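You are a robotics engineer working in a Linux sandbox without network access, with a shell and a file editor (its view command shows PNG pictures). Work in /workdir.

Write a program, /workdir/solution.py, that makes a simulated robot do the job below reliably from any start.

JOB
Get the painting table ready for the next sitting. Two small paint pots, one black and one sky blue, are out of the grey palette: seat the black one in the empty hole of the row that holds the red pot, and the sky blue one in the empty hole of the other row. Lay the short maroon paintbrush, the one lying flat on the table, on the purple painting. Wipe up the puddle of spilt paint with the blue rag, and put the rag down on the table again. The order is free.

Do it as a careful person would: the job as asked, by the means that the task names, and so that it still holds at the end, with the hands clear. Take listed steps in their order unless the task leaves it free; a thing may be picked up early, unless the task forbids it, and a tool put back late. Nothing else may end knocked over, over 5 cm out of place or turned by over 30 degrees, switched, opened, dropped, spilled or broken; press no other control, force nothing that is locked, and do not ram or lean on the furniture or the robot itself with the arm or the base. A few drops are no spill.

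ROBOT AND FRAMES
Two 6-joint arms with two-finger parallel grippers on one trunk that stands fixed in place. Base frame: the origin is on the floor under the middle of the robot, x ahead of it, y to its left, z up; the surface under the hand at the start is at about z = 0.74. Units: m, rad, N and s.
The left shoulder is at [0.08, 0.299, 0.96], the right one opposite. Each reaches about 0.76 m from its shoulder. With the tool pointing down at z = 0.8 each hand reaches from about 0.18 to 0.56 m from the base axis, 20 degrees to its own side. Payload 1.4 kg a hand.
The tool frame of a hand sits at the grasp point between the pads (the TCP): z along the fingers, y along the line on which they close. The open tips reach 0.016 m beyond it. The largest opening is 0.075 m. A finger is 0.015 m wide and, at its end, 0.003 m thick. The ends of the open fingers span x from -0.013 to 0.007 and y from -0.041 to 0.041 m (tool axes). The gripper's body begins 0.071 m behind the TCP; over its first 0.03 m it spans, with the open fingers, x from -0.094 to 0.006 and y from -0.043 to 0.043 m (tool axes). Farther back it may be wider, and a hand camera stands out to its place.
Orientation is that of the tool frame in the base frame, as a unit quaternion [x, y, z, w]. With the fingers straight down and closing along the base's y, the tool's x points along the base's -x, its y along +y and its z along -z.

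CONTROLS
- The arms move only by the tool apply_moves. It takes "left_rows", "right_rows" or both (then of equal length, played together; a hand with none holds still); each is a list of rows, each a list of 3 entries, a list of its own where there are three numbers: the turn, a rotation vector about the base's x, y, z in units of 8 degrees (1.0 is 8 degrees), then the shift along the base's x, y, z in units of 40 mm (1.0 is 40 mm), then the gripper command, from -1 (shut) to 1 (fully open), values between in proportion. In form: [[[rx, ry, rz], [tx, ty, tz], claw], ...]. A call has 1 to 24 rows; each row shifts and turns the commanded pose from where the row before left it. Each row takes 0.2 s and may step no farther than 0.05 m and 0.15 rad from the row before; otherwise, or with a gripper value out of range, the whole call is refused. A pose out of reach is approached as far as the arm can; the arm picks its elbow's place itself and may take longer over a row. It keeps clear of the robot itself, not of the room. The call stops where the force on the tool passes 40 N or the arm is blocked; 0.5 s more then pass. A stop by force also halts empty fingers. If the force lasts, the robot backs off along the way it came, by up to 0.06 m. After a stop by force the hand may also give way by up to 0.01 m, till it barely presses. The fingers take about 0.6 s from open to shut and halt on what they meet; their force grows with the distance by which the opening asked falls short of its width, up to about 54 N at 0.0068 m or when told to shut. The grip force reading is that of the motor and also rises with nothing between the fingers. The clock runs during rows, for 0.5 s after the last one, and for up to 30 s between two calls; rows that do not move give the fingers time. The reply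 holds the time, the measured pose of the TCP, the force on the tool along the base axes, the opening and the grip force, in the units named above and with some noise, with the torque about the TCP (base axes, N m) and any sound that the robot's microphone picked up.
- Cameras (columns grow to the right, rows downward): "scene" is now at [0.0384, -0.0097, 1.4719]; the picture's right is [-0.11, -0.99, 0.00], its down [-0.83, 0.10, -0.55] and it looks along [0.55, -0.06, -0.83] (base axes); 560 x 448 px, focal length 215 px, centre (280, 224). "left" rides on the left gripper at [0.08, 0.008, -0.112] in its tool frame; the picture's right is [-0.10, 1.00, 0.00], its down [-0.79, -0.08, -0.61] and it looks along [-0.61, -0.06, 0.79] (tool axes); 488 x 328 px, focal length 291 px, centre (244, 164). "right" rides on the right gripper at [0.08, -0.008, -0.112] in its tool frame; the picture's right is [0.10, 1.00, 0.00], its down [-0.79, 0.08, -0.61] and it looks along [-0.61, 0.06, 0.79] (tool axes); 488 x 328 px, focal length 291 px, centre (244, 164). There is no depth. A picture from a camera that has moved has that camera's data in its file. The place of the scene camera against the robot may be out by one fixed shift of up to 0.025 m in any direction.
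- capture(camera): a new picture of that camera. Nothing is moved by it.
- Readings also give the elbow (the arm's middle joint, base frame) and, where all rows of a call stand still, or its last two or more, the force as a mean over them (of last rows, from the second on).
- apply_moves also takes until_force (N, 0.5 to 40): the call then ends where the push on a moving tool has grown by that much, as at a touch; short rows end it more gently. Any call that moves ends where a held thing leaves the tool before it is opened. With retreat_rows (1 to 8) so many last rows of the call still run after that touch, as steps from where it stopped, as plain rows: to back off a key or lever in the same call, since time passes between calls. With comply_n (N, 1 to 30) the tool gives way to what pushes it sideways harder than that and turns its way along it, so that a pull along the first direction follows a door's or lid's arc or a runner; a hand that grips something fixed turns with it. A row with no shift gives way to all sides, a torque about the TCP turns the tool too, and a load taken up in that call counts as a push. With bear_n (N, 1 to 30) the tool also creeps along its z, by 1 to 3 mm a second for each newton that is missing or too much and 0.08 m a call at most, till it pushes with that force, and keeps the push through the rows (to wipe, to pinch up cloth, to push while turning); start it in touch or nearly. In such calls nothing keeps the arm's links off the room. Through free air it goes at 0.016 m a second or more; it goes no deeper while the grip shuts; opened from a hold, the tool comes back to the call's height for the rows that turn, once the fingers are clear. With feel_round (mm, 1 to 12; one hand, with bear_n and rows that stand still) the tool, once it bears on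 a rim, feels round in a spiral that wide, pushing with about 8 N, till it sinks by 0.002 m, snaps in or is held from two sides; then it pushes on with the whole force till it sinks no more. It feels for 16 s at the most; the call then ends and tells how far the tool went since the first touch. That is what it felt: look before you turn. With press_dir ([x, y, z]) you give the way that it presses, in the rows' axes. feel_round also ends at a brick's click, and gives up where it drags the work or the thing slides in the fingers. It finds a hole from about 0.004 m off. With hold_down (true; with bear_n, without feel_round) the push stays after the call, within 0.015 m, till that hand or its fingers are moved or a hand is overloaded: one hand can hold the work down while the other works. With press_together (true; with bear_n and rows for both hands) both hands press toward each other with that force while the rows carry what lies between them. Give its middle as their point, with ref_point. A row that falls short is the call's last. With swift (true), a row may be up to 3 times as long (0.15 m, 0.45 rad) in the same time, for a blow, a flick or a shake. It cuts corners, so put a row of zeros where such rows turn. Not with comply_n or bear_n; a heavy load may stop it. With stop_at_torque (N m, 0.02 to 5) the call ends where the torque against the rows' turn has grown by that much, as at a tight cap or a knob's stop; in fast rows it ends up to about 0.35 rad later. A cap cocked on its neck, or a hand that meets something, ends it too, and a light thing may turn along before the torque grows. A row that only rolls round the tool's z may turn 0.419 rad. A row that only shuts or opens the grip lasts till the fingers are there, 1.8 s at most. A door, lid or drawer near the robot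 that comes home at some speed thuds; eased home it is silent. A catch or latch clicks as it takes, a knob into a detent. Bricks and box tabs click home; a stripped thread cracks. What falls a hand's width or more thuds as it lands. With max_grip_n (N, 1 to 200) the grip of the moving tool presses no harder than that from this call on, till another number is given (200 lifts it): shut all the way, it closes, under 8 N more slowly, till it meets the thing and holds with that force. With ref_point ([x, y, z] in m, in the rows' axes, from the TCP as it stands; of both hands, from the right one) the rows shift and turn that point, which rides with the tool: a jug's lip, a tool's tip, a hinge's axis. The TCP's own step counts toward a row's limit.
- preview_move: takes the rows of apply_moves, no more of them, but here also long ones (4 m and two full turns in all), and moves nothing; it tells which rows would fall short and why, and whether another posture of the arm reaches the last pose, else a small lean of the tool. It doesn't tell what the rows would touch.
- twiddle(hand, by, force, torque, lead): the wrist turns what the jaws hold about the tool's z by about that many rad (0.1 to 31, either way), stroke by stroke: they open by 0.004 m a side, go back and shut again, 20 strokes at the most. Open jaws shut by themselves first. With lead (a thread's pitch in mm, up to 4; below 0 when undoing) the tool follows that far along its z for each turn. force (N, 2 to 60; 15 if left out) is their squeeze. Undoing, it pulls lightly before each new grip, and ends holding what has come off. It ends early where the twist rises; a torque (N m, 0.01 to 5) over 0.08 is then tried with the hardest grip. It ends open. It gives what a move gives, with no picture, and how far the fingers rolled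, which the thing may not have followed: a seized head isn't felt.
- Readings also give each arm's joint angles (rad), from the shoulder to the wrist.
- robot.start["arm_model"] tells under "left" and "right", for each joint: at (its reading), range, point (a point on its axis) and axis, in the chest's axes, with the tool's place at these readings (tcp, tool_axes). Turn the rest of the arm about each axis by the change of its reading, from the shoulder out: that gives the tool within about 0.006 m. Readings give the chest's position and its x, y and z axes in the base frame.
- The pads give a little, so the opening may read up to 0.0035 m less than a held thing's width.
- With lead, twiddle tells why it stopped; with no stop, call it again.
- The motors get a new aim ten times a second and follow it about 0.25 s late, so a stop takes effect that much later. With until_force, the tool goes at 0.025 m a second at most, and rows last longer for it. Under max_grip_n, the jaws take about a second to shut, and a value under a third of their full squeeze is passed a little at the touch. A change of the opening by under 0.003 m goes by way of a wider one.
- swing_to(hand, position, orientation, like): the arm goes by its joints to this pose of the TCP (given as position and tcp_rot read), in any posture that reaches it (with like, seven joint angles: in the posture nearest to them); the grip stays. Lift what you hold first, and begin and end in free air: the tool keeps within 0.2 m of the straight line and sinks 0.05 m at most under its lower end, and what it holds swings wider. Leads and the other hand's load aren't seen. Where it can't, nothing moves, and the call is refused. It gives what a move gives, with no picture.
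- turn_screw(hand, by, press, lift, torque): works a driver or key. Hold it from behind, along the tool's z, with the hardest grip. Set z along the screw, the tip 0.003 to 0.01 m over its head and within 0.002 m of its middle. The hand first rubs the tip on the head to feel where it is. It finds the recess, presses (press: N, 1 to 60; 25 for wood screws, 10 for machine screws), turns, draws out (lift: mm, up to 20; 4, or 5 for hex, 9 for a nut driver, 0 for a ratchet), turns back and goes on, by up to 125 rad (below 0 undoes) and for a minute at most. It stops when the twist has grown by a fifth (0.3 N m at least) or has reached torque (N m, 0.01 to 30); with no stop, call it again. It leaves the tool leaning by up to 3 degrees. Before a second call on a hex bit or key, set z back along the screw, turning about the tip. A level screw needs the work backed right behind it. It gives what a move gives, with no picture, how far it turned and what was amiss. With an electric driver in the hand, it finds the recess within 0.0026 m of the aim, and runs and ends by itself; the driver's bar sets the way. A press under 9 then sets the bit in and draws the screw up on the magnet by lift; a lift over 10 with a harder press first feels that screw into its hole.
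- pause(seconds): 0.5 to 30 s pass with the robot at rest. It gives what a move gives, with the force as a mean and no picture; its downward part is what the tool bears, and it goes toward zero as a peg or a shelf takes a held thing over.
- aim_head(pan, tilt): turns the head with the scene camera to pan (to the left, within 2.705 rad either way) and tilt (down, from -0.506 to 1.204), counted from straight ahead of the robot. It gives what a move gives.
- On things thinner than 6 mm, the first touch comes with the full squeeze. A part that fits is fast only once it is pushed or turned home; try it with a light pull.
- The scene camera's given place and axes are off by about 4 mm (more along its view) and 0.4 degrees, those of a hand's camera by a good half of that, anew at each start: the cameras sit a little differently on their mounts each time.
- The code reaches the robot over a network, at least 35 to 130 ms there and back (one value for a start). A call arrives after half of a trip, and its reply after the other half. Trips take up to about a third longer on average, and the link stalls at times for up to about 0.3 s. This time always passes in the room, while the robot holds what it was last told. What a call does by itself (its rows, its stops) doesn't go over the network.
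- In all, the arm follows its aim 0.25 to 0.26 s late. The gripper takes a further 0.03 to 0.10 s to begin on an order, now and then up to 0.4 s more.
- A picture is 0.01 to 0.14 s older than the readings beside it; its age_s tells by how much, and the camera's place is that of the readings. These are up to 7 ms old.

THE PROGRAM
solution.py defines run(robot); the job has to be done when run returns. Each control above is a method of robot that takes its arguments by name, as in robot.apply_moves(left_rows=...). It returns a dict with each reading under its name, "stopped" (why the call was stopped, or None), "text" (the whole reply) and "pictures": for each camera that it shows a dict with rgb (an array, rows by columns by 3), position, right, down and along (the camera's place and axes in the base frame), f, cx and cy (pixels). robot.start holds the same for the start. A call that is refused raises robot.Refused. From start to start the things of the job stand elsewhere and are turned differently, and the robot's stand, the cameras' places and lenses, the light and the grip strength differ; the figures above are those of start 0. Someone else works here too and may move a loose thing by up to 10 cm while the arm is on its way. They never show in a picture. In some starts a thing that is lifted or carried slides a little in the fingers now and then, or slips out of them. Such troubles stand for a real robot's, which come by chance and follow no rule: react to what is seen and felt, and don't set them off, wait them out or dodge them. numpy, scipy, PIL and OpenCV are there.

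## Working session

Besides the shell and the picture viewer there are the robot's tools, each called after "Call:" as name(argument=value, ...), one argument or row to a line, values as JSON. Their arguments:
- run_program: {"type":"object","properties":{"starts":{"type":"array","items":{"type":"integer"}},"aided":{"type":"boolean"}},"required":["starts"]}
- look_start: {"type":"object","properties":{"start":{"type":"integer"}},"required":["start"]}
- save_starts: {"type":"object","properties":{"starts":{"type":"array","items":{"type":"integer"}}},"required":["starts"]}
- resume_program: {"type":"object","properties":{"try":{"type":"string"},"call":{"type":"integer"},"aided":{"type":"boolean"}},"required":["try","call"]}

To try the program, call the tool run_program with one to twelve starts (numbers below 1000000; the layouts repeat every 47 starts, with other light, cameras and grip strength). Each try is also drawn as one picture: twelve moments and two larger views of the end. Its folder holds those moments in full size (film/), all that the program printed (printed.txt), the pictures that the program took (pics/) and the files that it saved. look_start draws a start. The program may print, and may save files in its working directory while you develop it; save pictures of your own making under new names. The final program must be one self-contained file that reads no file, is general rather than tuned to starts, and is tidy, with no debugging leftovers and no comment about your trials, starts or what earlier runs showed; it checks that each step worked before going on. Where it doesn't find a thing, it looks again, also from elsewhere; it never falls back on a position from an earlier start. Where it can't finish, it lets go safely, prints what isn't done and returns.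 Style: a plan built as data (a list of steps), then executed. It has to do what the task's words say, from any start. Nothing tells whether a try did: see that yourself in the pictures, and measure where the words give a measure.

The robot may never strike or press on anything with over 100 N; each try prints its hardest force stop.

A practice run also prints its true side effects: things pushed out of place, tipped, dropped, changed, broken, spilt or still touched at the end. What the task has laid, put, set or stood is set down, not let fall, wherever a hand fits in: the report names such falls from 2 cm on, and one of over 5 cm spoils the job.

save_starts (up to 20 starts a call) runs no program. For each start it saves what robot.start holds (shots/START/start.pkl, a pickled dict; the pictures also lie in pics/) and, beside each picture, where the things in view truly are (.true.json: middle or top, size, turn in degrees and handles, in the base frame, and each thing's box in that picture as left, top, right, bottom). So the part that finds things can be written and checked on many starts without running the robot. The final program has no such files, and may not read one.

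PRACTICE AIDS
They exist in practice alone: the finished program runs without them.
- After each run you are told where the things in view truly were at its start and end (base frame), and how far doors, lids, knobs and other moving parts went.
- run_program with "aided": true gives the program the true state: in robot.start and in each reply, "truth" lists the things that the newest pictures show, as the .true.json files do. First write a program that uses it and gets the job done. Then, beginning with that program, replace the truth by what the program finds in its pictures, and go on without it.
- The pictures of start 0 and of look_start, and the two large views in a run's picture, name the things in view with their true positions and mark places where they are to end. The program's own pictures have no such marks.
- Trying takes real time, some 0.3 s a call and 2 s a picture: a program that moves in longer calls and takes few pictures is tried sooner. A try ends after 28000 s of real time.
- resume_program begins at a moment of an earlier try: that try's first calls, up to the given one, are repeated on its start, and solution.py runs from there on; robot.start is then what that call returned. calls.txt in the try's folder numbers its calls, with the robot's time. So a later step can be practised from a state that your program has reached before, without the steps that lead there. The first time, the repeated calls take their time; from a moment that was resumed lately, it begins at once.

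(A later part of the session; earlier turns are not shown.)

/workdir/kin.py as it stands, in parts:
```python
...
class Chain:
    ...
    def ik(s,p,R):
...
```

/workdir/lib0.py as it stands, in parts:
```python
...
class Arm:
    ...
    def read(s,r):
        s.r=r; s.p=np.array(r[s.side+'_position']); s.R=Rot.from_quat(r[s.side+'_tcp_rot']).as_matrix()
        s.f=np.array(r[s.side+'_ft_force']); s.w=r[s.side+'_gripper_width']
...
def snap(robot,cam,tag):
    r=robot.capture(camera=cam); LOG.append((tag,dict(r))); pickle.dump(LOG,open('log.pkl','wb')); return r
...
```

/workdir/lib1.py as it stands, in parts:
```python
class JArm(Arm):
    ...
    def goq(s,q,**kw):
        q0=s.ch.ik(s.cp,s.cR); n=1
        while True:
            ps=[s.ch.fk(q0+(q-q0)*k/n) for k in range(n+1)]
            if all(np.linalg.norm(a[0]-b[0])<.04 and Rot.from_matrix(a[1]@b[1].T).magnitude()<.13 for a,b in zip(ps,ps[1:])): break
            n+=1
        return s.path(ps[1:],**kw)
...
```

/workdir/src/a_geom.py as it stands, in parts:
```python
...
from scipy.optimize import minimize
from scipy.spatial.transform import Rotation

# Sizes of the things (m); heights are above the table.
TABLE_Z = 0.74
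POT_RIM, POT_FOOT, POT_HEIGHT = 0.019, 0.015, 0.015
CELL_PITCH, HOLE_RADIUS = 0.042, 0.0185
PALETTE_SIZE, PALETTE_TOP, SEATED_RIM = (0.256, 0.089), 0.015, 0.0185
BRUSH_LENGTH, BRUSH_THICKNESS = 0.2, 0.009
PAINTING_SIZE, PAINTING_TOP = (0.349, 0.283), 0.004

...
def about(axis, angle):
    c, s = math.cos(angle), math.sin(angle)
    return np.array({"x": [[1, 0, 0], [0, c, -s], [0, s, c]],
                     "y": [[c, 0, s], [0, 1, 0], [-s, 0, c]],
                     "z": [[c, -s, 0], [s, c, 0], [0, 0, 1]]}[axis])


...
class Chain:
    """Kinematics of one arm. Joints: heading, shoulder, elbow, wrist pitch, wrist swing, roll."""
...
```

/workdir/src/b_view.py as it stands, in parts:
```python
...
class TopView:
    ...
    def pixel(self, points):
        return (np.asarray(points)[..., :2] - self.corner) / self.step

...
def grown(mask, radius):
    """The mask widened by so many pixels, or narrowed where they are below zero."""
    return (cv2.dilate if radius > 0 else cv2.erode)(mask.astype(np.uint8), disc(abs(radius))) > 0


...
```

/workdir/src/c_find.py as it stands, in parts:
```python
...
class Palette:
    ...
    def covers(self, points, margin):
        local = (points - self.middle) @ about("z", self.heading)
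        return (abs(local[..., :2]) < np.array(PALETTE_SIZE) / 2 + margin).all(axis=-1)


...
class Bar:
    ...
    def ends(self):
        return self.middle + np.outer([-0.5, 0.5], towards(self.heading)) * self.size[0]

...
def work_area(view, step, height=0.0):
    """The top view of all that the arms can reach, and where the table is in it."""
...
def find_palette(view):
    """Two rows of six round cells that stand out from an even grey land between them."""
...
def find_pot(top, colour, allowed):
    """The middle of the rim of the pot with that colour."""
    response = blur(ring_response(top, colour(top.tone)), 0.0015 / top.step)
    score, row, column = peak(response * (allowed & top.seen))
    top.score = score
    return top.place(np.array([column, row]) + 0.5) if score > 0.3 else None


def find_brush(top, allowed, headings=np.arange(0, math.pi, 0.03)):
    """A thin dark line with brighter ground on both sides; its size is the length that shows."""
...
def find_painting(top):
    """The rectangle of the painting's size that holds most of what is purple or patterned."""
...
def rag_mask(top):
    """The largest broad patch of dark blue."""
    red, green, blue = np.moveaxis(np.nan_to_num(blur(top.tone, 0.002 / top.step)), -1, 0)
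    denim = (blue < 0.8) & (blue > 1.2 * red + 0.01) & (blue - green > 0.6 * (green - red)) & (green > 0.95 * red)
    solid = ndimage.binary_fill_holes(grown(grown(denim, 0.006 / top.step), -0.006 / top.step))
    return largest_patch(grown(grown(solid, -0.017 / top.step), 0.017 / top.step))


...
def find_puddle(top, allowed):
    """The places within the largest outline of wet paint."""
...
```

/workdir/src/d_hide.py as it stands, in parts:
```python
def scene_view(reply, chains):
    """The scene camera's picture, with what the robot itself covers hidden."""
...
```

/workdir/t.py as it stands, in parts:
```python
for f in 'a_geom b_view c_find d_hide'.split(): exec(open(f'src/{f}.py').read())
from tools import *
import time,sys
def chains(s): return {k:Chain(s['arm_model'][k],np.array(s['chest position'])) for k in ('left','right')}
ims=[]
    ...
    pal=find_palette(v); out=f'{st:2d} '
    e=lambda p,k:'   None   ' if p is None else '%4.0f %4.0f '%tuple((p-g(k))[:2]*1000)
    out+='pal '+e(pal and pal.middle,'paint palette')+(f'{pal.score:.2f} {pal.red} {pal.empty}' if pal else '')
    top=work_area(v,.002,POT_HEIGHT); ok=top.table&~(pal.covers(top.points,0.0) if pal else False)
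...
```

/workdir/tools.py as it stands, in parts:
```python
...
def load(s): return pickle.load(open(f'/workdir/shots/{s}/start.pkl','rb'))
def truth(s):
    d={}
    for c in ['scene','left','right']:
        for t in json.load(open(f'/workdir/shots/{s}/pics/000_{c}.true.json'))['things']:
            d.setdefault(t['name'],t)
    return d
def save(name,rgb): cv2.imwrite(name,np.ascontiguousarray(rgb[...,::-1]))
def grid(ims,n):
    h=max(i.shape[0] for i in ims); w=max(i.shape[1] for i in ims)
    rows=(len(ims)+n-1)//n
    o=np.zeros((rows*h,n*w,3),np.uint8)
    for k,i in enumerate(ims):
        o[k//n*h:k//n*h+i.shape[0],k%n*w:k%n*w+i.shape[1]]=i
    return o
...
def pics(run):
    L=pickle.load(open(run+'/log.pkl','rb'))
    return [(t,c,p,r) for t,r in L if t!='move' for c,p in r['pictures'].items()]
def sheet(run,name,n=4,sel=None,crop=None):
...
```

View /workdir/tmp/a.png

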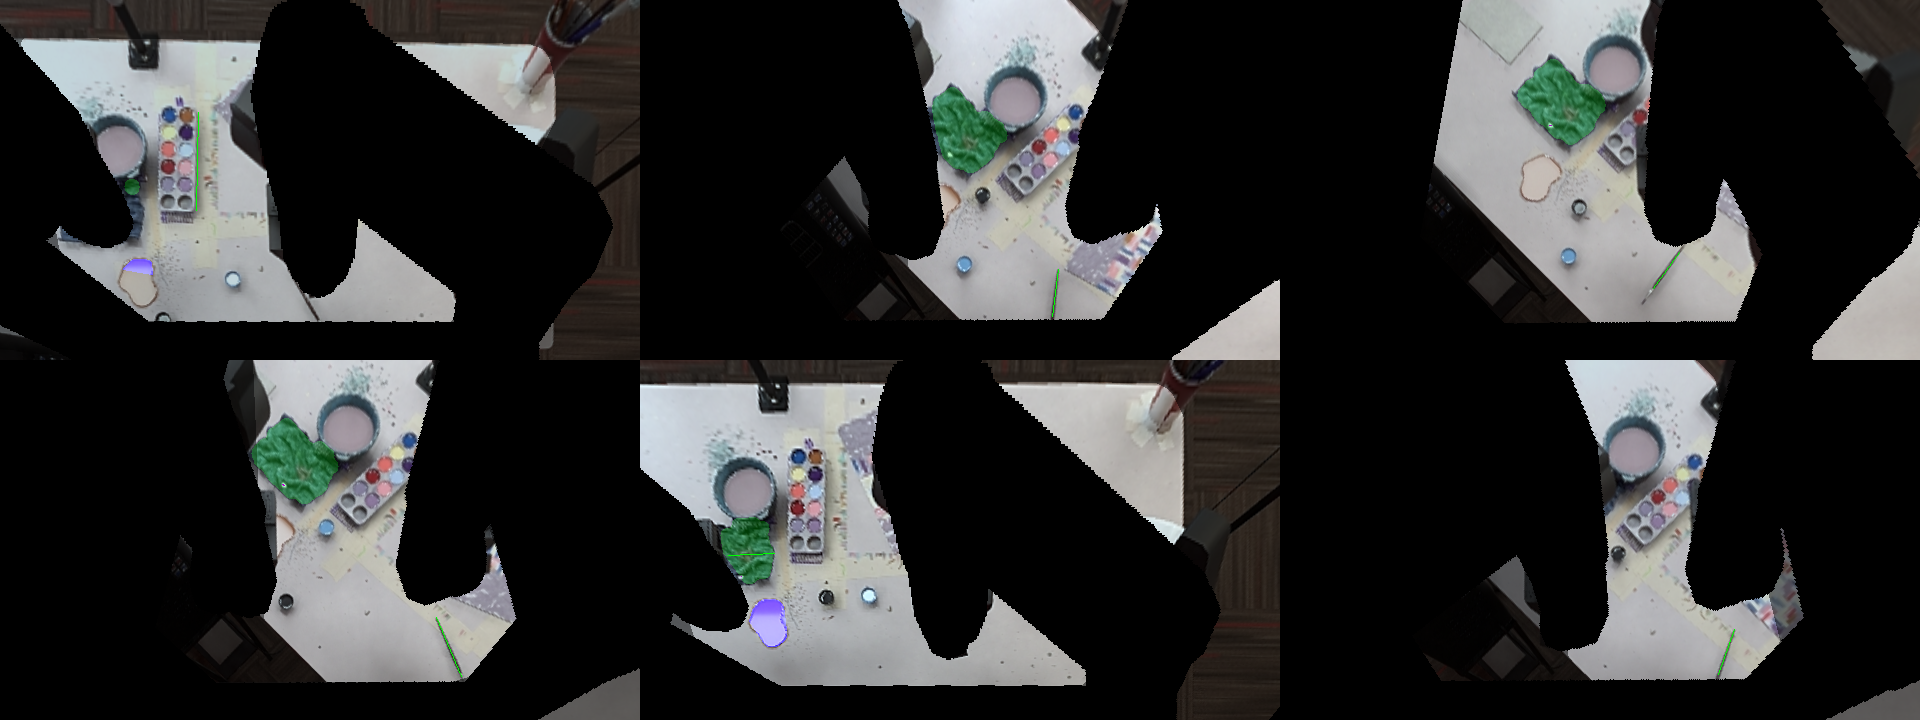

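```bash
cd /workdir; cat > e4.py <<'E'
def run(robot):
    L=JArm(robot,'left'); Rr=JArm(robot,'right')
    for a,s in ((L,1),(Rr,-1)):
        q=a.ch.ik(a.cp,a.cR)
        a.goq(np.array([q[0],-.8,1.6,.77,0,0]))
        a.goq(np.array([.6*s,-.8,1.6,.77,0,0]))
    robot.aim_head(pan=0,tilt=1.0); snap(robot,'scene','park')
E
cat lib0.py kin.py lib1.py e4.py > solution.py
```

```text
(no output)
```

Call:
run_program(
  starts=[1,3,9,10,11,12,18,19,32,44,45,54],
  aided=true,
)

```text
start 1: the program ran to its end; ended at 13 s after 6 calls; force stops 0; side effects: none; picture: runs/007_start1/film.png
truly, at the start (base frame, m): black paint pot middle [0.203, 0.373, 0.748], turned 90.0 degrees; near right palette socket top [0.491, 0.361, 0.743], turned 180.0 degrees; sky blue paint pot middle [0.304, 0.203, 0.748], turned -87.0 degrees; far right palette socket top [0.49, 0.319, 0.743], turned 180.0 degrees; short maroon paintbrush middle [0.251, 0.019, 0.744], turned -149.0 degrees; painted canvas panel middle [0.707, 0.033, 0.742], turned 133.0 degrees; paint rag middle [0.467, 0.529, 0.749]; painting table top [0.519, 0.315, 0.74], turned 180.0 degrees; grey paint pot middle [0.533, 0.36, 0.751], turned -32.0 degrees; mauve paint pot middle [0.532, 0.318, 0.751], turned 5.0 degrees; red paint pot middle [0.575, 0.359, 0.751], turned -69.0 degrees; rinse bowl middle [0.591, 0.463, 0.766], turned -145.0 degrees; pink paint pot middle [0.574, 0.317, 0.751], turned -32.0 degrees; paint palette middle [0.596, 0.338, 0.748], turned 179.0 degrees; coral paint pot middle [0.617, 0.358, 0.751], turned 5.0 degrees; ice blue paint pot middle [0.616, 0.316, 0.751], turned 116.0 degrees
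truly, at the end (base frame, m): black paint pot middle [0.203, 0.373, 0.748], turned 90.0 degrees; near right palette socket top [0.491, 0.361, 0.743], turned 180.0 degrees; sky blue paint pot middle [0.304, 0.203, 0.748], turned -87.0 degrees; far right palette socket top [0.49, 0.319, 0.743], turned 180.0 degrees; short maroon paintbrush middle [0.251, 0.019, 0.744], turned -149.0 degrees; painted canvas panel middle [0.707, 0.033, 0.742], turned 133.0 degrees; paint rag middle [0.467, 0.529, 0.749]; painting table top [0.519, 0.315, 0.74], turned 180.0 degrees
 left [0.298 0.381 1.276] err [-0.7 -0.   0.4] dq [ 5.  3. -8. 10.  8.  4.] f [-0.3  1.7  4.1] w 0.0753 None
 left [0.268 0.442 1.276] err [ 0.7 -1.3 -1.6] dq [-15.  -1.   3.   3. -12.   7.] f [-0.4  0.4  2.7] w 0.0753 None
 right [ 0.223 -0.108  1.276] err [-2.6  1.6 -0.8] dq [18. -1.  1.  4. 12.  9.] f [ 1.3 -2.3  3.4] w 0.0753 None
 right [ 0.268 -0.442  1.276] err [-0.3 -0.6  0.3] dq [ 8. -1.  3. -4. 16. -3.] f [-0.9 -0.9 -3.4] w 0.0753 None

start 3: the program ran to its end; ended at 13 s after 6 calls; force stops 0; side effects: none; picture: runs/007_start3/film.png
truly, at the start (base frame, m): black paint pot middle [0.508, -0.049, 0.748], turned 10.0 degrees; near right palette socket top [0.567, -0.127, 0.743], turned 135.0 degrees; sky blue paint pot middle [0.338, -0.004, 0.748], turned 56.0 degrees; far right palette socket top [0.537, -0.156, 0.743], turned 135.0 degrees; short maroon paintbrush middle [0.232, -0.228, 0.744], turned 173.0 degrees; painted canvas panel middle [0.371, -0.476, 0.742], turned -29.0 degrees; paint rag middle [0.669, 0.009, 0.749]; painting table top [0.554, -0.18, 0.74], turned 135.0 degrees; mauve paint pot middle [0.566, -0.187, 0.751], turned -40.0 degrees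; pink paint pot middle [0.595, -0.217, 0.751], turned -77.0 degrees; grey paint pot middle [0.596, -0.157, 0.751], turned -77.0 degrees; ice blue paint pot middle [0.624, -0.247, 0.751], turned 71.0 degrees; paint palette middle [0.625, -0.217, 0.748], turned 134.0 degrees; red paint pot middle [0.625, -0.188, 0.751], turned -114.0 degrees; violet paint pot middle [0.653, -0.277, 0.751], turned -3.0 degrees; coral paint pot middle [0.654, -0.218, 0.751], turned -40.0 degrees
truly, at the end (base frame, m): black paint pot middle [0.508, -0.049, 0.748], turned 10.0 degrees; near right palette socket top [0.567, -0.127, 0.743], turned 135.0 degrees; sky blue paint pot middle [0.338, -0.004, 0.748], turned 56.0 degrees; far right palette socket top [0.537, -0.156, 0.743], turned 135.0 degrees; short maroon paintbrush middle [0.232, -0.228, 0.744], turned 173.0 degrees; painted canvas panel middle [0.371, -0.476, 0.742], turned -29.0 degrees; paint rag middle [0.669, 0.009, 0.749]; painting table top [0.554, -0.18, 0.74], turned 135.0 degrees; tablet middle [0.5, 0.471, 1.034], turned 136.0 degrees
 left [0.264 0.152 1.276] err [ 1.4 -0.1 -1.6] dq [ 4.  9. -8. 13.  0. -7.] f [-1.1 -2.3 -1.3] w 0.075 None
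 left [0.268 0.442 1.276] err [ 0.8 -0.2 -0.8] dq [ 5.  1.  1.  1. 12.  2.] f [ 1.9 -1.8 -2.9] w 0.075 None
 right [ 0.312 -0.284  1.276] err [-0.5  0.2 -0.1] dq [-5.  4. -9. 13. -8.  9.] f [ 0.  -1.2  2.7] w 0.075 None
 right [ 0.268 -0.442  1.276] err [-1.7  1.   0.3] dq [ 5. -4. -4.  8.  8. -3.] f [-1.2 -2.2 -2.8] w 0.075 None

start 9: the program ran to its end; ended at 13 s after 6 calls; force stops 0; side effects: none; picture: runs/007_start9/film.png
truly, at the start (base frame, m): black paint pot middle [0.39, 0.098, 0.748], turned -65.0 degrees; near right palette socket top [0.638, -0.056, 0.743], turned 135.0 degrees; sky blue paint pot middle [0.574, -0.003, 0.748], turned 168.0 degrees; far right palette socket top [0.608, -0.085, 0.743], turned 135.0 degrees; short maroon paintbrush middle [0.263, -0.318, 0.744], turned -156.0 degrees; painted canvas panel middle [0.544, -0.438, 0.742], turned 67.0 degrees; paint rag middle [0.74, 0.08, 0.749]; painting table top [0.625, -0.109, 0.74], turned 135.0 degrees; mauve paint pot middle [0.637, -0.116, 0.751], turned -40.0 degrees; pink paint pot middle [0.666, -0.146, 0.751], turned -77.0 degrees; grey paint pot middle [0.667, -0.087, 0.751], turned -77.0 degrees; ice blue paint pot middle [0.695, -0.176, 0.751], turned 71.0 degrees; paint palette middle [0.695, -0.147, 0.748], turned 134.0 degrees; red paint pot middle [0.696, -0.117, 0.751], turned -114.0 degrees
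truly, at the end (base frame, m): black paint pot middle [0.39, 0.098, 0.748], turned -65.0 degrees; near right palette socket top [0.638, -0.056, 0.743], turned 135.0 degrees; sky blue paint pot middle [0.574, -0.003, 0.748], turned 168.0 degrees; far right palette socket top [0.608, -0.085, 0.743], turned 135.0 degrees; short maroon paintbrush middle [0.263, -0.318, 0.744], turned -156.0 degrees; painted canvas panel middle [0.544, -0.438, 0.742], turned 67.0 degrees; paint rag middle [0.74, 0.08, 0.749]; painting table top [0.625, -0.109, 0.74], turned 135.0 degrees; tablet middle [0.571, 0.541, 1.034], turned 137.0 degrees
 left [0.274 0.168 1.276] err [ 0.9 -0.8 -1.3] dq [-6.  8. -7. 10. -8. -1.] f [-1.9 -3.   1.2] w 0.075 None
 left [0.268 0.442 1.276] err [ 0.7 -0.  -0.5] dq [-0.  1.  1. -1.  4.  8.] f [ 0.1  0.3 -0.6] w 0.075 None
 right [ 0.302 -0.231  1.276] err [-1.3 -1.7  0. ] dq [ -6.   2. -12.  19.  -0.   3.] f [-0.6  2.2  2.6] w 0.0753 None
 right [ 0.268 -0.442  1.276] err [-0.8  1.5  0.2] dq [ 0. -2. -5.  9. -5. -4.] f [0.2 0.7 0.9] w 0.0753 None

start 10: the program ran to its end; ended at 12 s after 6 calls; force stops 0; side effects: none; picture: runs/007_start10/film.png
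truly, at the start (base frame, m): black paint pot middle [0.407, 0.339, 0.748], turned -71.0 degrees; near right palette socket top [0.541, 0.411, 0.743], turned -180.0 degrees; sky blue paint pot middle [0.412, 0.235, 0.748], turned -39.0 degrees; far right palette socket top [0.54, 0.369, 0.743], turned -180.0 degrees; short maroon paintbrush middle [0.477, -0.032, 0.744], turned -93.0 degrees; painted canvas panel middle [0.738, 0.119, 0.742], turned -65.0 degrees; paint rag middle [0.517, 0.58, 0.749]; painting table top [0.569, 0.365, 0.74], turned -180.0 degrees; grey paint pot middle [0.583, 0.41, 0.751], turned -32.0 degrees; mauve paint pot middle [0.582, 0.368, 0.751], turned 5.0 degrees; red paint pot middle [0.625, 0.409, 0.751], turned -69.0 degrees; pink paint pot middle [0.624, 0.367, 0.751], turned -32.0 degrees; rinse bowl middle [0.641, 0.513, 0.766], turned -145.0 degrees; paint palette middle [0.646, 0.388, 0.748], turned 179.0 degrees; coral paint pot middle [0.667, 0.409, 0.751], turned 5.0 degrees; ice blue paint pot middle [0.666, 0.367, 0.751], turned 116.0 degrees
truly, at the end (base frame, m): black paint pot middle [0.407, 0.339, 0.748], turned -71.0 degrees; near right palette socket top [0.541, 0.411, 0.743], turned -180.0 degrees; sky blue paint pot middle [0.412, 0.235, 0.748], turned -39.0 degrees; far right palette socket top [0.54, 0.369, 0.743], turned -180.0 degrees; short maroon paintbrush middle [0.477, -0.032, 0.744], turned -93.0 degrees; painted canvas panel middle [0.738, 0.119, 0.742], turned -65.0 degrees; paint rag middle [0.517, 0.58, 0.749]; painting table top [0.569, 0.365, 0.74], turned -180.0 degrees
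 left [0.279 0.424 1.276] err [ 1.8 -0.2  0.7] dq [-21.  12. -14.  11. -22.  11.] f [0.  0.5 3.7] w 0.075 None
 left [0.268 0.442 1.276] err [ 1.5 -1.5  0.6] dq [-22.   6.  -9.   7. -19.   4.] f [-1.6  2.2  1.7] w 0.075 None
 right [ 0.219 -0.104  1.276] err [ 0.2 -0.1  0.2] dq [-13.   4.  -6.   7. -16.   6.] f [ 1.2 -1.8  2.7] w 0.0749 None
 right [ 0.268 -0.443  1.276] err [0.6 0.7 0.5] dq [23. -1.  1. -3. 29. -2.] f [-0.6 -3.1  3.1] w 0.0749 None

start 11: the program ran to its end; ended at 13 s after 6 calls; force stops 0; side effects: none; picture: runs/007_start11/film.png
truly, at the start (base frame, m): black paint pot middle [0.412, -0.171, 0.748], turned -24.0 degrees; near right palette socket top [0.603, -0.162, 0.743], turned 135.0 degrees; sky blue paint pot middle [0.515, -0.16, 0.748], turned -44.0 degrees; far right palette socket top [0.572, -0.192, 0.743], turned 135.0 degrees; short maroon paintbrush middle [0.259, -0.29, 0.744], turned -117.0 degrees; painted canvas panel middle [0.516, -0.472, 0.742], turned 52.0 degrees; paint rag middle [0.705, -0.026, 0.749]; painting table top [0.59, -0.215, 0.74], turned 135.0 degrees; mauve paint pot middle [0.601, -0.222, 0.751], turned -40.0 degrees; pink paint pot middle [0.63, -0.252, 0.751], turned -77.0 degrees; ice blue paint pot middle [0.659, -0.282, 0.751], turned 71.0 degrees; paint palette middle [0.66, -0.253, 0.748], turned 134.0 degrees; grey paint pot middle [0.632, -0.193, 0.751], turned -77.0 degrees; violet paint pot middle [0.689, -0.313, 0.751], turned -3.0 degrees; red paint pot middle [0.661, -0.223, 0.751], turned -114.0 degrees; coral paint pot middle [0.69, -0.253, 0.751], turned -40.0 degrees
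truly, at the end (base frame, m): black paint pot middle [0.412, -0.171, 0.748], turned -24.0 degrees; near right palette socket top [0.603, -0.162, 0.743], turned 135.0 degrees; sky blue paint pot middle [0.515, -0.16, 0.748], turned -44.0 degrees; far right palette socket top [0.572, -0.192, 0.743], turned 135.0 degrees; short maroon paintbrush middle [0.259, -0.29, 0.744], turned -117.0 degrees; painted canvas panel middle [0.516, -0.472, 0.742], turned 52.0 degrees; paint rag middle [0.705, -0.026, 0.749]; painting table top [0.59, -0.215, 0.74], turned 135.0 degrees; tablet middle [0.535, 0.435, 1.034], turned 136.0 degrees
 left [0.233 0.117 1.276] err [ 1.2  0.7 -1.5] dq [ -2.   7. -10.  16. -13.  -6.] f [-1.5 -1.9  0.8] w 0.0752 None
 left [0.268 0.442 1.276] err [ 1.7 -0.4  1.4] dq [20.  4. -2. -6. 39.  3.] f [ 0.9 -1.6  0.6] w 0.0752 None
 right [ 0.307 -0.351  1.276] err [-1.4 -2.4 -1.5] dq [-30.  -0.  -2.  10. -29.   0.] f [-0.4 -4.7 -1.3] w 0.0752 None
 right [ 0.268 -0.442  1.276] err [1.5 0.8 0.7] dq [ 10.   9. -12.  10.   5.  -0.] f [ 2.9  2.4 -4.8] w 0.0752 None

start 12: the program ran to its end; ended at 12 s after 6 calls; force stops 0; side effects: none; picture: runs/007_start12/film.png
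truly, at the start (base frame, m): black paint pot middle [0.503, 0.009, 0.748], turned -31.0 degrees; near right palette socket top [0.638, -0.056, 0.743], turned 135.0 degrees; sky blue paint pot middle [0.406, -0.071, 0.748], turned -131.0 degrees; far right palette socket top [0.608, -0.085, 0.743], turned 135.0 degrees; short maroon paintbrush middle [0.553, -0.05, 0.744], turned 35.0 degrees; painted canvas panel middle [0.394, -0.405, 0.742], turned 135.0 degrees; paint rag middle [0.74, 0.08, 0.749]; painting table top [0.625, -0.109, 0.74], turned 135.0 degrees; tablet middle [0.571, 0.541, 1.034], turned 136.0 degrees; mauve paint pot middle [0.637, -0.116, 0.751], turned -40.0 degrees; pink paint pot middle [0.666, -0.146, 0.751], turned -77.0 degrees; grey paint pot middle [0.667, -0.087, 0.751], turned -77.0 degrees
truly, at the end (base frame, m): black paint pot middle [0.503, 0.009, 0.748], turned -31.0 degrees; near right palette socket top [0.638, -0.056, 0.743], turned 135.0 degrees; sky blue paint pot middle [0.406, -0.071, 0.748], turned -131.0 degrees; far right palette socket top [0.608, -0.085, 0.743], turned 135.0 degrees; short maroon paintbrush middle [0.553, -0.05, 0.744], turned 35.0 degrees; painted canvas panel middle [0.394, -0.405, 0.742], turned 135.0 degrees; paint rag middle [0.74, 0.08, 0.749]; painting table top [0.625, -0.109, 0.74], turned 135.0 degrees; tablet middle [0.571, 0.541, 1.034], turned 136.0 degrees
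 left [0.282 0.42  1.276] err [-1.4  2.2 -1.4] dq [14.  2. -2.  8.  8.  9.] f [ 1.1 -1.4  0.7] w 0.0748 None
 left [0.268 0.442 1.276] err [-1.6  1.1 -1.6] dq [11. -0. -1.  9.  8.  8.] f [ 0.1 -2.  -1.1] w 0.0748 None
 right [ 0.283 -0.182  1.276] err [-2.8  2.3 -1.7] dq [27.  2. -9. 20. 22.  8.] f [ 2.  -2.1  2.2] w 0.0748 None
 right [ 0.268 -0.442  1.276] err [-1.6 -0.3 -1.1] dq [12. -3.  0.  6. 23. -4.] f [ 1.4  2.4 -1.1] w 0.0748 None

start 18: the program ran to its end; ended at 13 s after 6 calls; force stops 0; side effects: none; picture: runs/007_start18/film.png
truly, at the start (base frame, m): black paint pot middle [0.409, 0.113, 0.748], turned -125.0 degrees; near right palette socket top [0.603, -0.092, 0.743], turned 135.0 degrees; sky blue paint pot middle [0.287, -0.031, 0.748], turned 162.0 degrees; far right palette socket top [0.572, -0.121, 0.743], turned 135.0 degrees; short maroon paintbrush middle [0.203, -0.136, 0.744], turned 125.0 degrees; painted canvas panel middle [0.5, -0.446, 0.742], turned -177.0 degrees; paint rag middle [0.705, 0.044, 0.749]; painting table top [0.59, -0.144, 0.74], turned 135.0 degrees; mauve paint pot middle [0.601, -0.151, 0.751], turned -40.0 degrees; pink paint pot middle [0.63, -0.181, 0.751], turned -77.0 degrees; grey paint pot middle [0.632, -0.122, 0.751], turned -77.0 degrees; paint palette middle [0.66, -0.182, 0.748], turned 134.0 degrees; ice blue paint pot middle [0.659, -0.212, 0.751], turned 71.0 degrees; red paint pot middle [0.661, -0.152, 0.751], turned -114.0 degrees; coral paint pot middle [0.69, -0.183, 0.751], turned -40.0 degrees; cream paint pot middle [0.719, -0.213, 0.751], turned -40.0 degrees
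truly, at the end (base frame, m): black paint pot middle [0.409, 0.113, 0.748], turned -125.0 degrees; near right palette socket top [0.603, -0.092, 0.743], turned 135.0 degrees; sky blue paint pot middle [0.287, -0.031, 0.748], turned 162.0 degrees; far right palette socket top [0.572, -0.121, 0.743], turned 135.0 degrees; short maroon paintbrush middle [0.203, -0.136, 0.744], turned 125.0 degrees; painted canvas panel middle [0.5, -0.446, 0.742], turned -177.0 degrees; paint rag middle [0.705, 0.044, 0.749]; painting table top [0.59, -0.144, 0.74], turned 135.0 degrees; tablet middle [0.535, 0.506, 1.034], turned 137.0 degrees
 left [0.272 0.164 1.276] err [ 0.5 -0.3 -1.9] dq [ -8.   1.   3.   2. -15.  -7.] f [ 0.3 -1.5  0.1] w 0.0751 None
 left [0.268 0.442 1.276] err [-0.8 -1.1 -0. ] dq [-3. -5.  3.  0. -1.  1.] f [-0.1 -0.8 -1.1] w 0.0751 None
 right [ 0.297 -0.213  1.276] err [-0.2 -0.1 -1.7] dq [ 1. -2.  4.  2.  3.  5.] f [-0.9  3.2  1.3] w 0.075 None
 right [ 0.268 -0.442  1.276] err [ 0.8  0.9 -0.2] dq [ -9.   1.   0.   0. -22.  -4.] f [ 1.5  2.7 -0.7] w 0.075 None

start 19: the program ran to its end; ended at 13 s after 6 calls; force stops 0; side effects: none; picture: runs/007_start19/film.png
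truly, at the start (base frame, m): black paint pot middle [0.403, 0.273, 0.748], turned -10.0 degrees; near right palette socket top [0.541, 0.361, 0.743], turned 180.0 degrees; sky blue paint pot middle [0.404, 0.141, 0.748], turned 89.0 degrees; far right palette socket top [0.54, 0.319, 0.743], turned 180.0 degrees; short maroon paintbrush middle [0.312, 0.192, 0.744], turned 107.0 degrees; painted canvas panel middle [0.739, 0.068, 0.742], turned -72.0 degrees; paint rag middle [0.517, 0.529, 0.749]; painting table top [0.569, 0.315, 0.74], turned 180.0 degrees; mauve paint pot middle [0.582, 0.318, 0.751], turned 5.0 degrees; grey paint pot middle [0.583, 0.36, 0.751], turned -32.0 degrees; pink paint pot middle [0.624, 0.317, 0.751], turned -32.0 degrees; red paint pot middle [0.625, 0.359, 0.751], turned -69.0 degrees; paint palette middle [0.646, 0.338, 0.748], turned 179.0 degrees; rinse bowl middle [0.641, 0.463, 0.766], turned -145.0 degrees; ice blue paint pot middle [0.666, 0.316, 0.751], turned 116.0 degrees; coral paint pot middle [0.667, 0.358, 0.751], turned 5.0 degrees
truly, at the end (base frame, m): black paint pot middle [0.403, 0.273, 0.748], turned -10.0 degrees; near right palette socket top [0.541, 0.361, 0.743], turned 180.0 degrees; sky blue paint pot middle [0.404, 0.141, 0.748], turned 89.0 degrees; far right palette socket top [0.54, 0.319, 0.743], turned 180.0 degrees; short maroon paintbrush middle [0.312, 0.192, 0.744], turned 107.0 degrees; painted canvas panel middle [0.739, 0.068, 0.742], turned -72.0 degrees; paint rag middle [0.517, 0.529, 0.749]; painting table top [0.569, 0.315, 0.74], turned 180.0 degrees
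 left [0.309 0.337 1.276] err [ 2.1  1.8 -6.7] dq [14.  4. 10.  6. 14.  5.] f [ 0.   2.8 -3.9] w 0.075 None
 left [0.268 0.442 1.276] err [ 3.6 -1.4 -3.8] dq [ 5.  2. 10. -5. 29.  5.] f [ 1.7 -1.4 -1.3] w 0.075 None
 right [ 0.221 -0.107  1.276] err [ 0.3 -1.6  0.6] dq [ 18.   4. -13.  16.  35.   0.] f [-1.9  1.9  2.8] w 0.0749 None
 right [ 0.268 -0.442  1.276] err [ 1.7  3.1 -0.5] dq [ -0.  -1.   0.   2. -22.  -2.] f [1.4 1.7 0.9] w 0.0749 None

start 32: the program ran to its end; ended at 14 s after 6 calls; force stops 0; side effects: none; picture: runs/007_start32/film.png
truly, at the start (base frame, m): black paint pot middle [0.349, -0.018, 0.748], turned -56.0 degrees; near right palette socket top [0.567, -0.127, 0.743], turned 135.0 degrees; sky blue paint pot middle [0.305, -0.208, 0.748], turned 74.0 degrees; far right palette socket top [0.537, -0.156, 0.743], turned 135.0 degrees; short maroon paintbrush middle [0.272, -0.342, 0.744], turned 176.0 degrees; painted canvas panel middle [0.52, -0.537, 0.742], turned -131.0 degrees; paint rag middle [0.669, 0.009, 0.749]; painting table top [0.554, -0.18, 0.74], turned 135.0 degrees; mauve paint pot middle [0.566, -0.186, 0.751], turned -40.0 degrees; pink paint pot middle [0.595, -0.217, 0.751], turned -77.0 degrees; grey paint pot middle [0.596, -0.157, 0.751], turned -77.0 degrees; ice blue paint pot middle [0.624, -0.247, 0.751], turned 71.0 degrees; paint palette middle [0.625, -0.217, 0.748], turned 134.0 degrees; red paint pot middle [0.625, -0.188, 0.751], turned -114.0 degrees; violet paint pot middle [0.653, -0.277, 0.751], turned -3.0 degrees
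truly, at the end (base frame, m): black paint pot middle [0.349, -0.018, 0.748], turned -56.0 degrees; near right palette socket top [0.567, -0.127, 0.743], turned 135.0 degrees; sky blue paint pot middle [0.305, -0.208, 0.748], turned 74.0 degrees; far right palette socket top [0.537, -0.156, 0.743], turned 135.0 degrees; short maroon paintbrush middle [0.272, -0.342, 0.744], turned 176.0 degrees; painted canvas panel middle [0.52, -0.537, 0.742], turned -131.0 degrees; paint rag middle [0.669, 0.009, 0.749]; painting table top [0.554, -0.18, 0.74], turned 135.0 degrees; tablet middle [0.5, 0.471, 1.034], turned 137.0 degrees
 left [0.228 0.113 1.276] err [-2.1 -1.  -0.7] dq [  6.   1.  -5.  10.  18. -15.] f [2.1 1.2 3.5] w 0.075 None
 left [0.268 0.442 1.276] err [ 0.1 -1.   0. ] dq [-17.  -1.  -1.   3. -20.   0.] f [-1.1  0.3 -3.3] w 0.075 None
 right [ 0.311 -0.279  1.276] err [-0.4 -0.6 -0.6] dq [-5.  3. -7. 11. -4.  2.] f [0.  2.6 2.5] w 0.0749 None
 right [ 0.268 -0.442  1.276] err [-0.4  3.3  0.5] dq [25. -8.  2.  1. 20. -6.] f [ 1.5  2.6 -1.6] w 0.0749 None

start 44: the program ran to its end; ended at 12 s after 6 calls; force stops 0; side effects: none; picture: runs/007_start44/film.png
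truly, at the start (base frame, m): black paint pot middle [0.234, 0.286, 0.748], turned -31.0 degrees; near right palette socket top [0.491, 0.361, 0.743], turned 180.0 degrees; sky blue paint pot middle [0.276, 0.351, 0.748], turned -39.0 degrees; far right palette socket top [0.49, 0.319, 0.743], turned 180.0 degrees; short maroon paintbrush middle [0.214, 0.018, 0.744], turned -140.0 degrees; painted canvas panel middle [0.718, 0.012, 0.742], turned -38.0 degrees; paint rag middle [0.467, 0.529, 0.749]; painting table top [0.519, 0.315, 0.74], turned 180.0 degrees; grey paint pot middle [0.533, 0.36, 0.751], turned -32.0 degrees; mauve paint pot middle [0.532, 0.318, 0.751], turned 5.0 degrees; red paint pot middle [0.575, 0.359, 0.751], turned -69.0 degrees; pink paint pot middle [0.574, 0.317, 0.751], turned -32.0 degrees; rinse bowl middle [0.591, 0.463, 0.766], turned -145.0 degrees; paint palette middle [0.596, 0.338, 0.748], turned 179.0 degrees; coral paint pot middle [0.617, 0.358, 0.751], turned 5.0 degrees; ice blue paint pot middle [0.616, 0.316, 0.751], turned 116.0 degrees
truly, at the end (base frame, m): black paint pot middle [0.234, 0.286, 0.748], turned -31.0 degrees; near right palette socket top [0.491, 0.361, 0.743], turned 180.0 degrees; sky blue paint pot middle [0.276, 0.351, 0.748], turned -39.0 degrees; far right palette socket top [0.49, 0.319, 0.743], turned 180.0 degrees; short maroon paintbrush middle [0.214, 0.018, 0.744], turned -140.0 degrees; painted canvas panel middle [0.718, 0.012, 0.742], turned -38.0 degrees; paint rag middle [0.467, 0.529, 0.749]; painting table top [0.519, 0.315, 0.74], turned 180.0 degrees
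 left [0.294 0.394 1.276] err [ 0.4  0.6 -4. ] dq [-5.  2.  3.  9. -9.  5.] f [ 1.2 -1.5  0.3] w 0.0753 None
 left [0.268 0.442 1.276] err [-1.2 -1.6 -1.4] dq [-9. -7.  4.  6. -8.  8.] f [ 0.7 -1.8  2.7] w 0.0753 None
 right [ 0.22  -0.106  1.276] err [ 0.2  2.5 -2.1] dq [ 2.  7. -0.  2. -3.  9.] f [ 3.1 -1.7 -0.7] w 0.0749 None
 right [ 0.268 -0.442  1.276] err [1.6 1.8 0.3] dq [26.  1. -0. -2. 25. -1.] f [-1.7 -0.9  0.8] w 0.0749 None

start 45: the program ran to its end; ended at 12 s after 6 calls; force stops 0; side effects: none; picture: runs/007_start45/film.png
truly, at the start (base frame, m): black paint pot middle [0.503, -0.152, 0.748], turned -91.0 degrees; near right palette socket top [0.603, -0.162, 0.743], turned 135.0 degrees; sky blue paint pot middle [0.524, -0.078, 0.748], turned -101.0 degrees; far right palette socket top [0.572, -0.192, 0.743], turned 135.0 degrees; short maroon paintbrush middle [0.195, -0.244, 0.744], turned -169.0 degrees; painted canvas panel middle [0.392, -0.514, 0.742], turned -6.0 degrees; paint rag middle [0.705, -0.026, 0.749]; painting table top [0.59, -0.215, 0.74], turned 135.0 degrees; mauve paint pot middle [0.601, -0.222, 0.751], turned -40.0 degrees; pink paint pot middle [0.63, -0.252, 0.751], turned -77.0 degrees; ice blue paint pot middle [0.659, -0.282, 0.751], turned 71.0 degrees; paint palette middle [0.66, -0.253, 0.748], turned 134.0 degrees; violet paint pot middle [0.689, -0.313, 0.751], turned -3.0 degrees; grey paint pot middle [0.632, -0.193, 0.751], turned -77.0 degrees; red paint pot middle [0.661, -0.223, 0.751], turned -114.0 degrees; brown paint pot middle [0.718, -0.343, 0.751], turned -40.0 degrees
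truly, at the end (base frame, m): black paint pot middle [0.503, -0.152, 0.748], turned -91.0 degrees; near right palette socket top [0.603, -0.162, 0.743], turned 135.0 degrees; sky blue paint pot middle [0.524, -0.078, 0.748], turned -101.0 degrees; far right palette socket top [0.572, -0.192, 0.743], turned 135.0 degrees; short maroon paintbrush middle [0.195, -0.244, 0.744], turned -169.0 degrees; painted canvas panel middle [0.392, -0.514, 0.742], turned -6.0 degrees; paint rag middle [0.705, -0.026, 0.749]; painting table top [0.59, -0.215, 0.74], turned 135.0 degrees; tablet middle [0.535, 0.435, 1.034], turned 136.0 degrees
 left [0.23  0.114 1.276] err [ 0.3 -0.4 -0.6] dq [18.  5. -5.  7. 26. -7.] f [1.4 1.5 2.5] w 0.075 None
 left [0.268 0.442 1.276] err [-1.7 -0.5 -0.7] dq [ -8.  -7.   5.   1. -14.   5.] f [ 1.7 -2.6  0.2] w 0.075 None
 right [ 0.303 -0.366  1.276] err [ 0.5 -0.7 -2. ] dq [ -9.   3.  -0.   6. -12.  -7.] f [-0.3 -1.8  0. ] w 0.0749 None
 right [ 0.268 -0.442  1.276] err [-0.8  1.  -1.2] dq [ 20.  -2.  -1.   9.  24. -12.] f [ 0.9  3.7 -3.1] w 0.0749 None

start 54: the program ran to its end; ended at 12 s after 6 calls; force stops 0; side effects: none; picture: runs/007_start54/film.png
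truly, at the start (base frame, m): black paint pot middle [0.281, 0.296, 0.748], turned -167.0 degrees; near right palette socket top [0.491, 0.311, 0.743], turned 180.0 degrees; sky blue paint pot middle [0.312, 0.192, 0.748], turned 38.0 degrees; far right palette socket top [0.49, 0.269, 0.743], turned 180.0 degrees; short maroon paintbrush middle [0.225, -0.05, 0.744], turned -123.0 degrees; painted canvas panel middle [0.601, -0.022, 0.742], turned -88.0 degrees; paint rag middle [0.467, 0.479, 0.749]; painting table top [0.519, 0.265, 0.74], turned 180.0 degrees; grey paint pot middle [0.533, 0.31, 0.751], turned -32.0 degrees; mauve paint pot middle [0.532, 0.268, 0.751], turned 5.0 degrees; red paint pot middle [0.575, 0.309, 0.751], turned -69.0 degrees; rinse bowl middle [0.591, 0.413, 0.766], turned -145.0 degrees; pink paint pot middle [0.574, 0.267, 0.751], turned -32.0 degrees; paint palette middle [0.596, 0.288, 0.748], turned 179.0 degrees; coral paint pot middle [0.617, 0.308, 0.751], turned 5.0 degrees; ice blue paint pot middle [0.616, 0.266, 0.751], turned 116.0 degrees
truly, at the end (base frame, m): black paint pot middle [0.281, 0.296, 0.748], turned -167.0 degrees; near right palette socket top [0.491, 0.311, 0.743], turned 180.0 degrees; sky blue paint pot middle [0.312, 0.192, 0.748], turned 38.0 degrees; far right palette socket top [0.49, 0.269, 0.743], turned 180.0 degrees; short maroon paintbrush middle [0.225, -0.05, 0.744], turned -123.0 degrees; painted canvas panel middle [0.601, -0.022, 0.742], turned -88.0 degrees; paint rag middle [0.467, 0.479, 0.749]; painting table top [0.519, 0.265, 0.74], turned 180.0 degrees
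 left [0.306 0.354 1.276] err [ 1.4 -0.1 -1.5] dq [ 9.  2.  4. -2. 16. -1.] f [0.1 2.  3.5] w 0.0749 None
 left [0.268 0.442 1.276] err [ 0.6 -0.2  0.7] dq [ 5. -1.  4. -8. 11.  1.] f [ 1.  -2.3  2.8] w 0.0749 None
 right [ 0.208 -0.096  1.276] err [ 0.2 -0.4  0.1] dq [-8.  2. -5.  6. -8.  4.] f [-0.4  0.   3.5] w 0.0752 None
 right [ 0.268 -0.442  1.276] err [0.8 1.8 1.5] dq [27. -0. -2. -2. 29. -3.] f [1.5 2.  0.3] w 0.0752 None
```

```bash
cd /workdir; cat > tscene.py <<'E'
for f in 'a_geom b_view c_find d_hide'.split(): exec(open(f'src/{f}.py').read())
from tools import *
import time,sys,warnings; warnings.simplefilter('ignore')
def chains(s): return {k:Chain(s['arm_model'][k],np.array(s['chest position'])) for k in ('left','right')}
ims=[];ims2=[]
for run in sorted(glob.glob('runs/007*')):
    st=int(run.split('start')[1])%47; s=pics(run)[0][3]; t=truth(st); v=scene_view(s,chains(load(st))); t0=time.time()
    g=lambda k:np.array(t[k].get('centre',t[k].get('top'))) if k in t else np.full(3,np.nan)
    pal=find_palette(v); out=f'{st:2d} '
    e=lambda p,k:'   None   ' if p is None else '%4.0f %4.0f '%tuple((p-g(k))[:2]*1000)
    out+='pal '+e(pal and pal.middle,'paint palette')+(f'{pal.score:.2f} {pal.red} {pal.empty}' if pal else '')
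    if len(sys.argv)>1: print(pal.tones[[0,1,2,3,8,9,10,11]].round(2).tolist())
    top=work_area(v,.002,POT_HEIGHT); ok=top.table&~(pal.covers(top.points,0.0) if pal else False)
    for n,c in (('black',blackness),('sky blue',blueness)):
        p=find_pot(top,c,ok); out+=' |'+n[:3]+e(p,n+' paint pot')+'%.2f'%top.score
    top=work_area(v,.003,0.004); pa=find_painting(top); out+=' |pnt'+e(pa and pa.middle,'painted canvas panel')+'%.2f'%top.score
    ims2.append(np.repeat((np.nan_to_num(top.painted)*255).astype(np.uint8)[...,None],3,2).transpose(1,0,2)[::-1,::-1])
    top=work_area(v,.0025,0.004); r=rag_mask(top); b=find_brush(top,top.table&~grown(r,4)&~(pal.covers(top.points,0.01) if pal else False)); out+=' |br'+e(b and b.middle,'short maroon paintbrush')+'%.2f'%top.score+(' %.2f'%b.size[0] if b else '')
    out+=' |rag'+e(top.points[r].mean(0) if r.any() else None,'paint rag')+'%.3f'%(r.sum()*top.step**2)
    pu=find_puddle(top,top.table&~(pal.covers(top.points,0.01) if pal else False)); out+=' |pud '+('None' if pu is None else '%s %.4f'%((about('z',-np.radians(t['painting table']['yaw']-180))@(pu.mean(0)-g('paint rag')))[:2].round(2),len(pu)*top.step**2))
    print(out,'%.1fs'%(time.time()-t0))
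    im=(np.nan_to_num(top.tone)*180).clip(0,255).astype(np.uint8); im[~top.table]//=2; im[r,1]+=60
    if pu is not None: 
        px=top.pixel(pu).astype(int); im[px[:,1],px[:,0],2]=255
    if b: cv2.line(im,*[tuple(x) for x in top.pixel(b.ends()).astype(int).tolist()],(0,255,0),1)
    if pa: cv2.polylines(im,[top.pixel(pa.middle+np.array([[1,1,0],[1,-1,0],[-1,-1,0],[-1,1,0]])*[.349/2,.283/2,0]@about('z',pa.heading).T).astype(np.int32)],True,(255,0,0))
    ims.append(im.transpose(1,0,2)[::-1,::-1])
save('tmp/a.png',grid(ims,3)); save('tmp/b.png',grid(ims2,4))
E
python3 tscene.py 2>&1 | grep -v Warn
```

```text
Traceback (most recent call last):
  File "/workdir/tscene.py", line 7, in <module>
    st=int(run.split('start')[1])%47; s=pics(run)[0][3]; t=truth(st); v=scene_view(s,chains(load(st))); t0=time.time()
                                                                        ~~~~~~~~~~^^^^^^^^^^^^^^^^^^^^
  File "<string>", line 9, in scene_view
  File "<string>", line 20, in tool_pose
KeyError: 'left_position'
```

View /workdir/tmp/a.png

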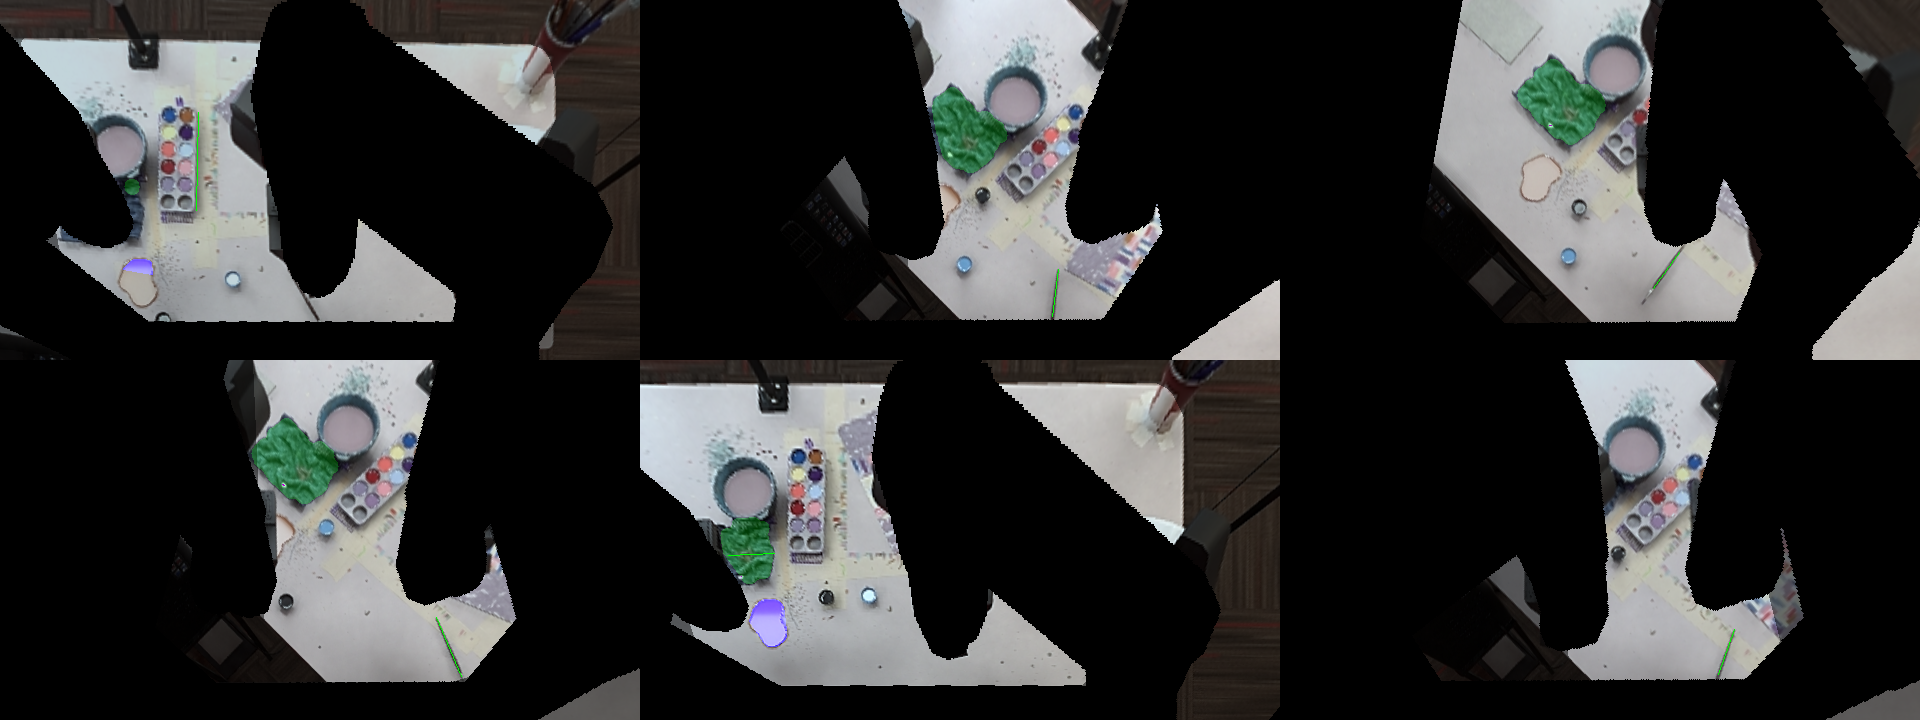

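```bash
cd /workdir; python3 - <<'E'
s=open('tools.py').read()
s=s.replace("""    return [(t,c,p,r) for t,r in L if t!='move' for c,p in r['pictures'].items()]""","""    from scipy.spatial.transform import Rotation
    st={k:v for k,v in load(int(run.split('start')[1].split('_')[0])%47).items() if k!='pictures'}; out=[]
    for t,r in L:
        if t=='move':
            if 'qc' in r: st[r['side']+'_position']=r['p']; st[r['side']+'_tcp_rot']=Rotation.from_matrix(r['R']).as_quat()
            else: st.update(r)
        else:
            for c,p in r['pictures'].items(): out.append((t,c,p,{**st,**r}))
    return out""")
open('tools.py','w').write(s)
E
python3 tscene.py 2>&1 | grep -v Warn; python3 -c "
from tools import *
print([k for k in pickle.load(open('runs/007_start1/log.pkl','rb'))[-1][1]])"
```

```text
 1 pal   -6   13 0.26 5 [0, 1] |bla  -2   14 1.02 |sky 379  -52 1.01 |pnt   None   0.23 |br  15   25 0.31 0.15 |rag   3   18 0.030 |pud [-0.11 -1.05] 0.0026 5.4s
10 pal   -8  -13 0.25 5 [0, 1] |bla  -8  -10 1.23 |sky 287 -232 1.03 |pnt -13  -10 0.35 |br  -6   -9 0.35 0.20 |rag   2  -11 0.030 |pud [-0.15 -0.1 ] 0.0047 5.2s
11 pal  -11   -2 0.29 5 [0, 1] |bla  -9   -0 1.03 |sky -10   -1 1.28 |pnt -15    4 0.35 |br  -8    1 0.35 0.20 |rag  -3   -8 0.030 |pud [-0.17 -0.1 ] 0.0080 5.1s
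12 pal  nan  nan 0.30 6 [10, 11] |bla -16    0 1.09 |sky -45 -222 1.04 |pnt -16    7 0.35 |br -33  -14 0.32 0.16 |rag -11   -5 0.028 |pud None 5.2s
18 pal  -11    4 0.28 6 [10, 11] |bla -10    8 1.10 |sky -14    8 1.27 |pnt -17   10 0.33 |br 649  381 0.17 0.17 |rag  -7    5 0.028 |pud None 5.2s
19 pal  -19    7 0.25 4 [8, 9, 11] |bla  16   -0 1.06 |sky 371  220 1.01 |pnt   9   -4 0.32 |br  15   -1 0.35 0.20 |rag  23   10 0.029 |pud [-0.15 -0.09] 0.0086 5.4s
 3 pal  -17   -7 0.28 6 [10, 11] |bla -15  -10 1.05 |sky  -7   -9 1.25 |pnt -13   -2 0.36 |br  28  -11 0.27 0.13 |rag  -8  -15 0.028 |pud [-0.17 -0.11] 0.0071 5.2s
32 pal  -16    2 0.29 5 [0, 1] |bla -12   -5 0.93 |sky  94 -343 1.01 |pnt -14   -0 0.33 |br   5   -2 0.33 0.17 |rag -11   -4 0.027 |pud [-0.17 -0.11] 0.0068 5.2s
44 pal    8  -11 0.26 6 [10, 11] |bla  13   -7 1.14 |sky  11   -8 1.10 |pnt   6   -3 0.27 |br  39   18 0.26 0.13 |rag  15   -7 0.028 |pud [-0.16 -0.1 ] 0.0077 4.9s
45 pal   -2  -12 0.28 5 [0, 1] |bla   2  -13 1.21 |sky   1  -17 1.28 |pnt  -3   -6 0.41 |br 672  392 0.26 0.17 |rag   8  -22 0.029 |pud [-0.15 -0.1 ] 0.0084 5.0s
 7 pal  -26  -10 0.24 5 [0, 1] |bla -16   -9 1.02 |sky -19  -11 1.07 |pnt -25   -3 0.27 |br   7   32 0.23 0.10 |rag -15  -12 0.029 |pud [-0.18 -0.12] 0.0046 5.3s
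 9 pal    0  -10 0.29 5 [0, 1] |bla   5  -13 1.11 |sky  -1  -10 1.29 |pnt  -5   -6 0.31 |br  14   -2 0.34 0.17 |rag   6  -15 0.029 |pud None 4.9s
['stopped', 'text', 'taken', 'truth', 'pictures']
```

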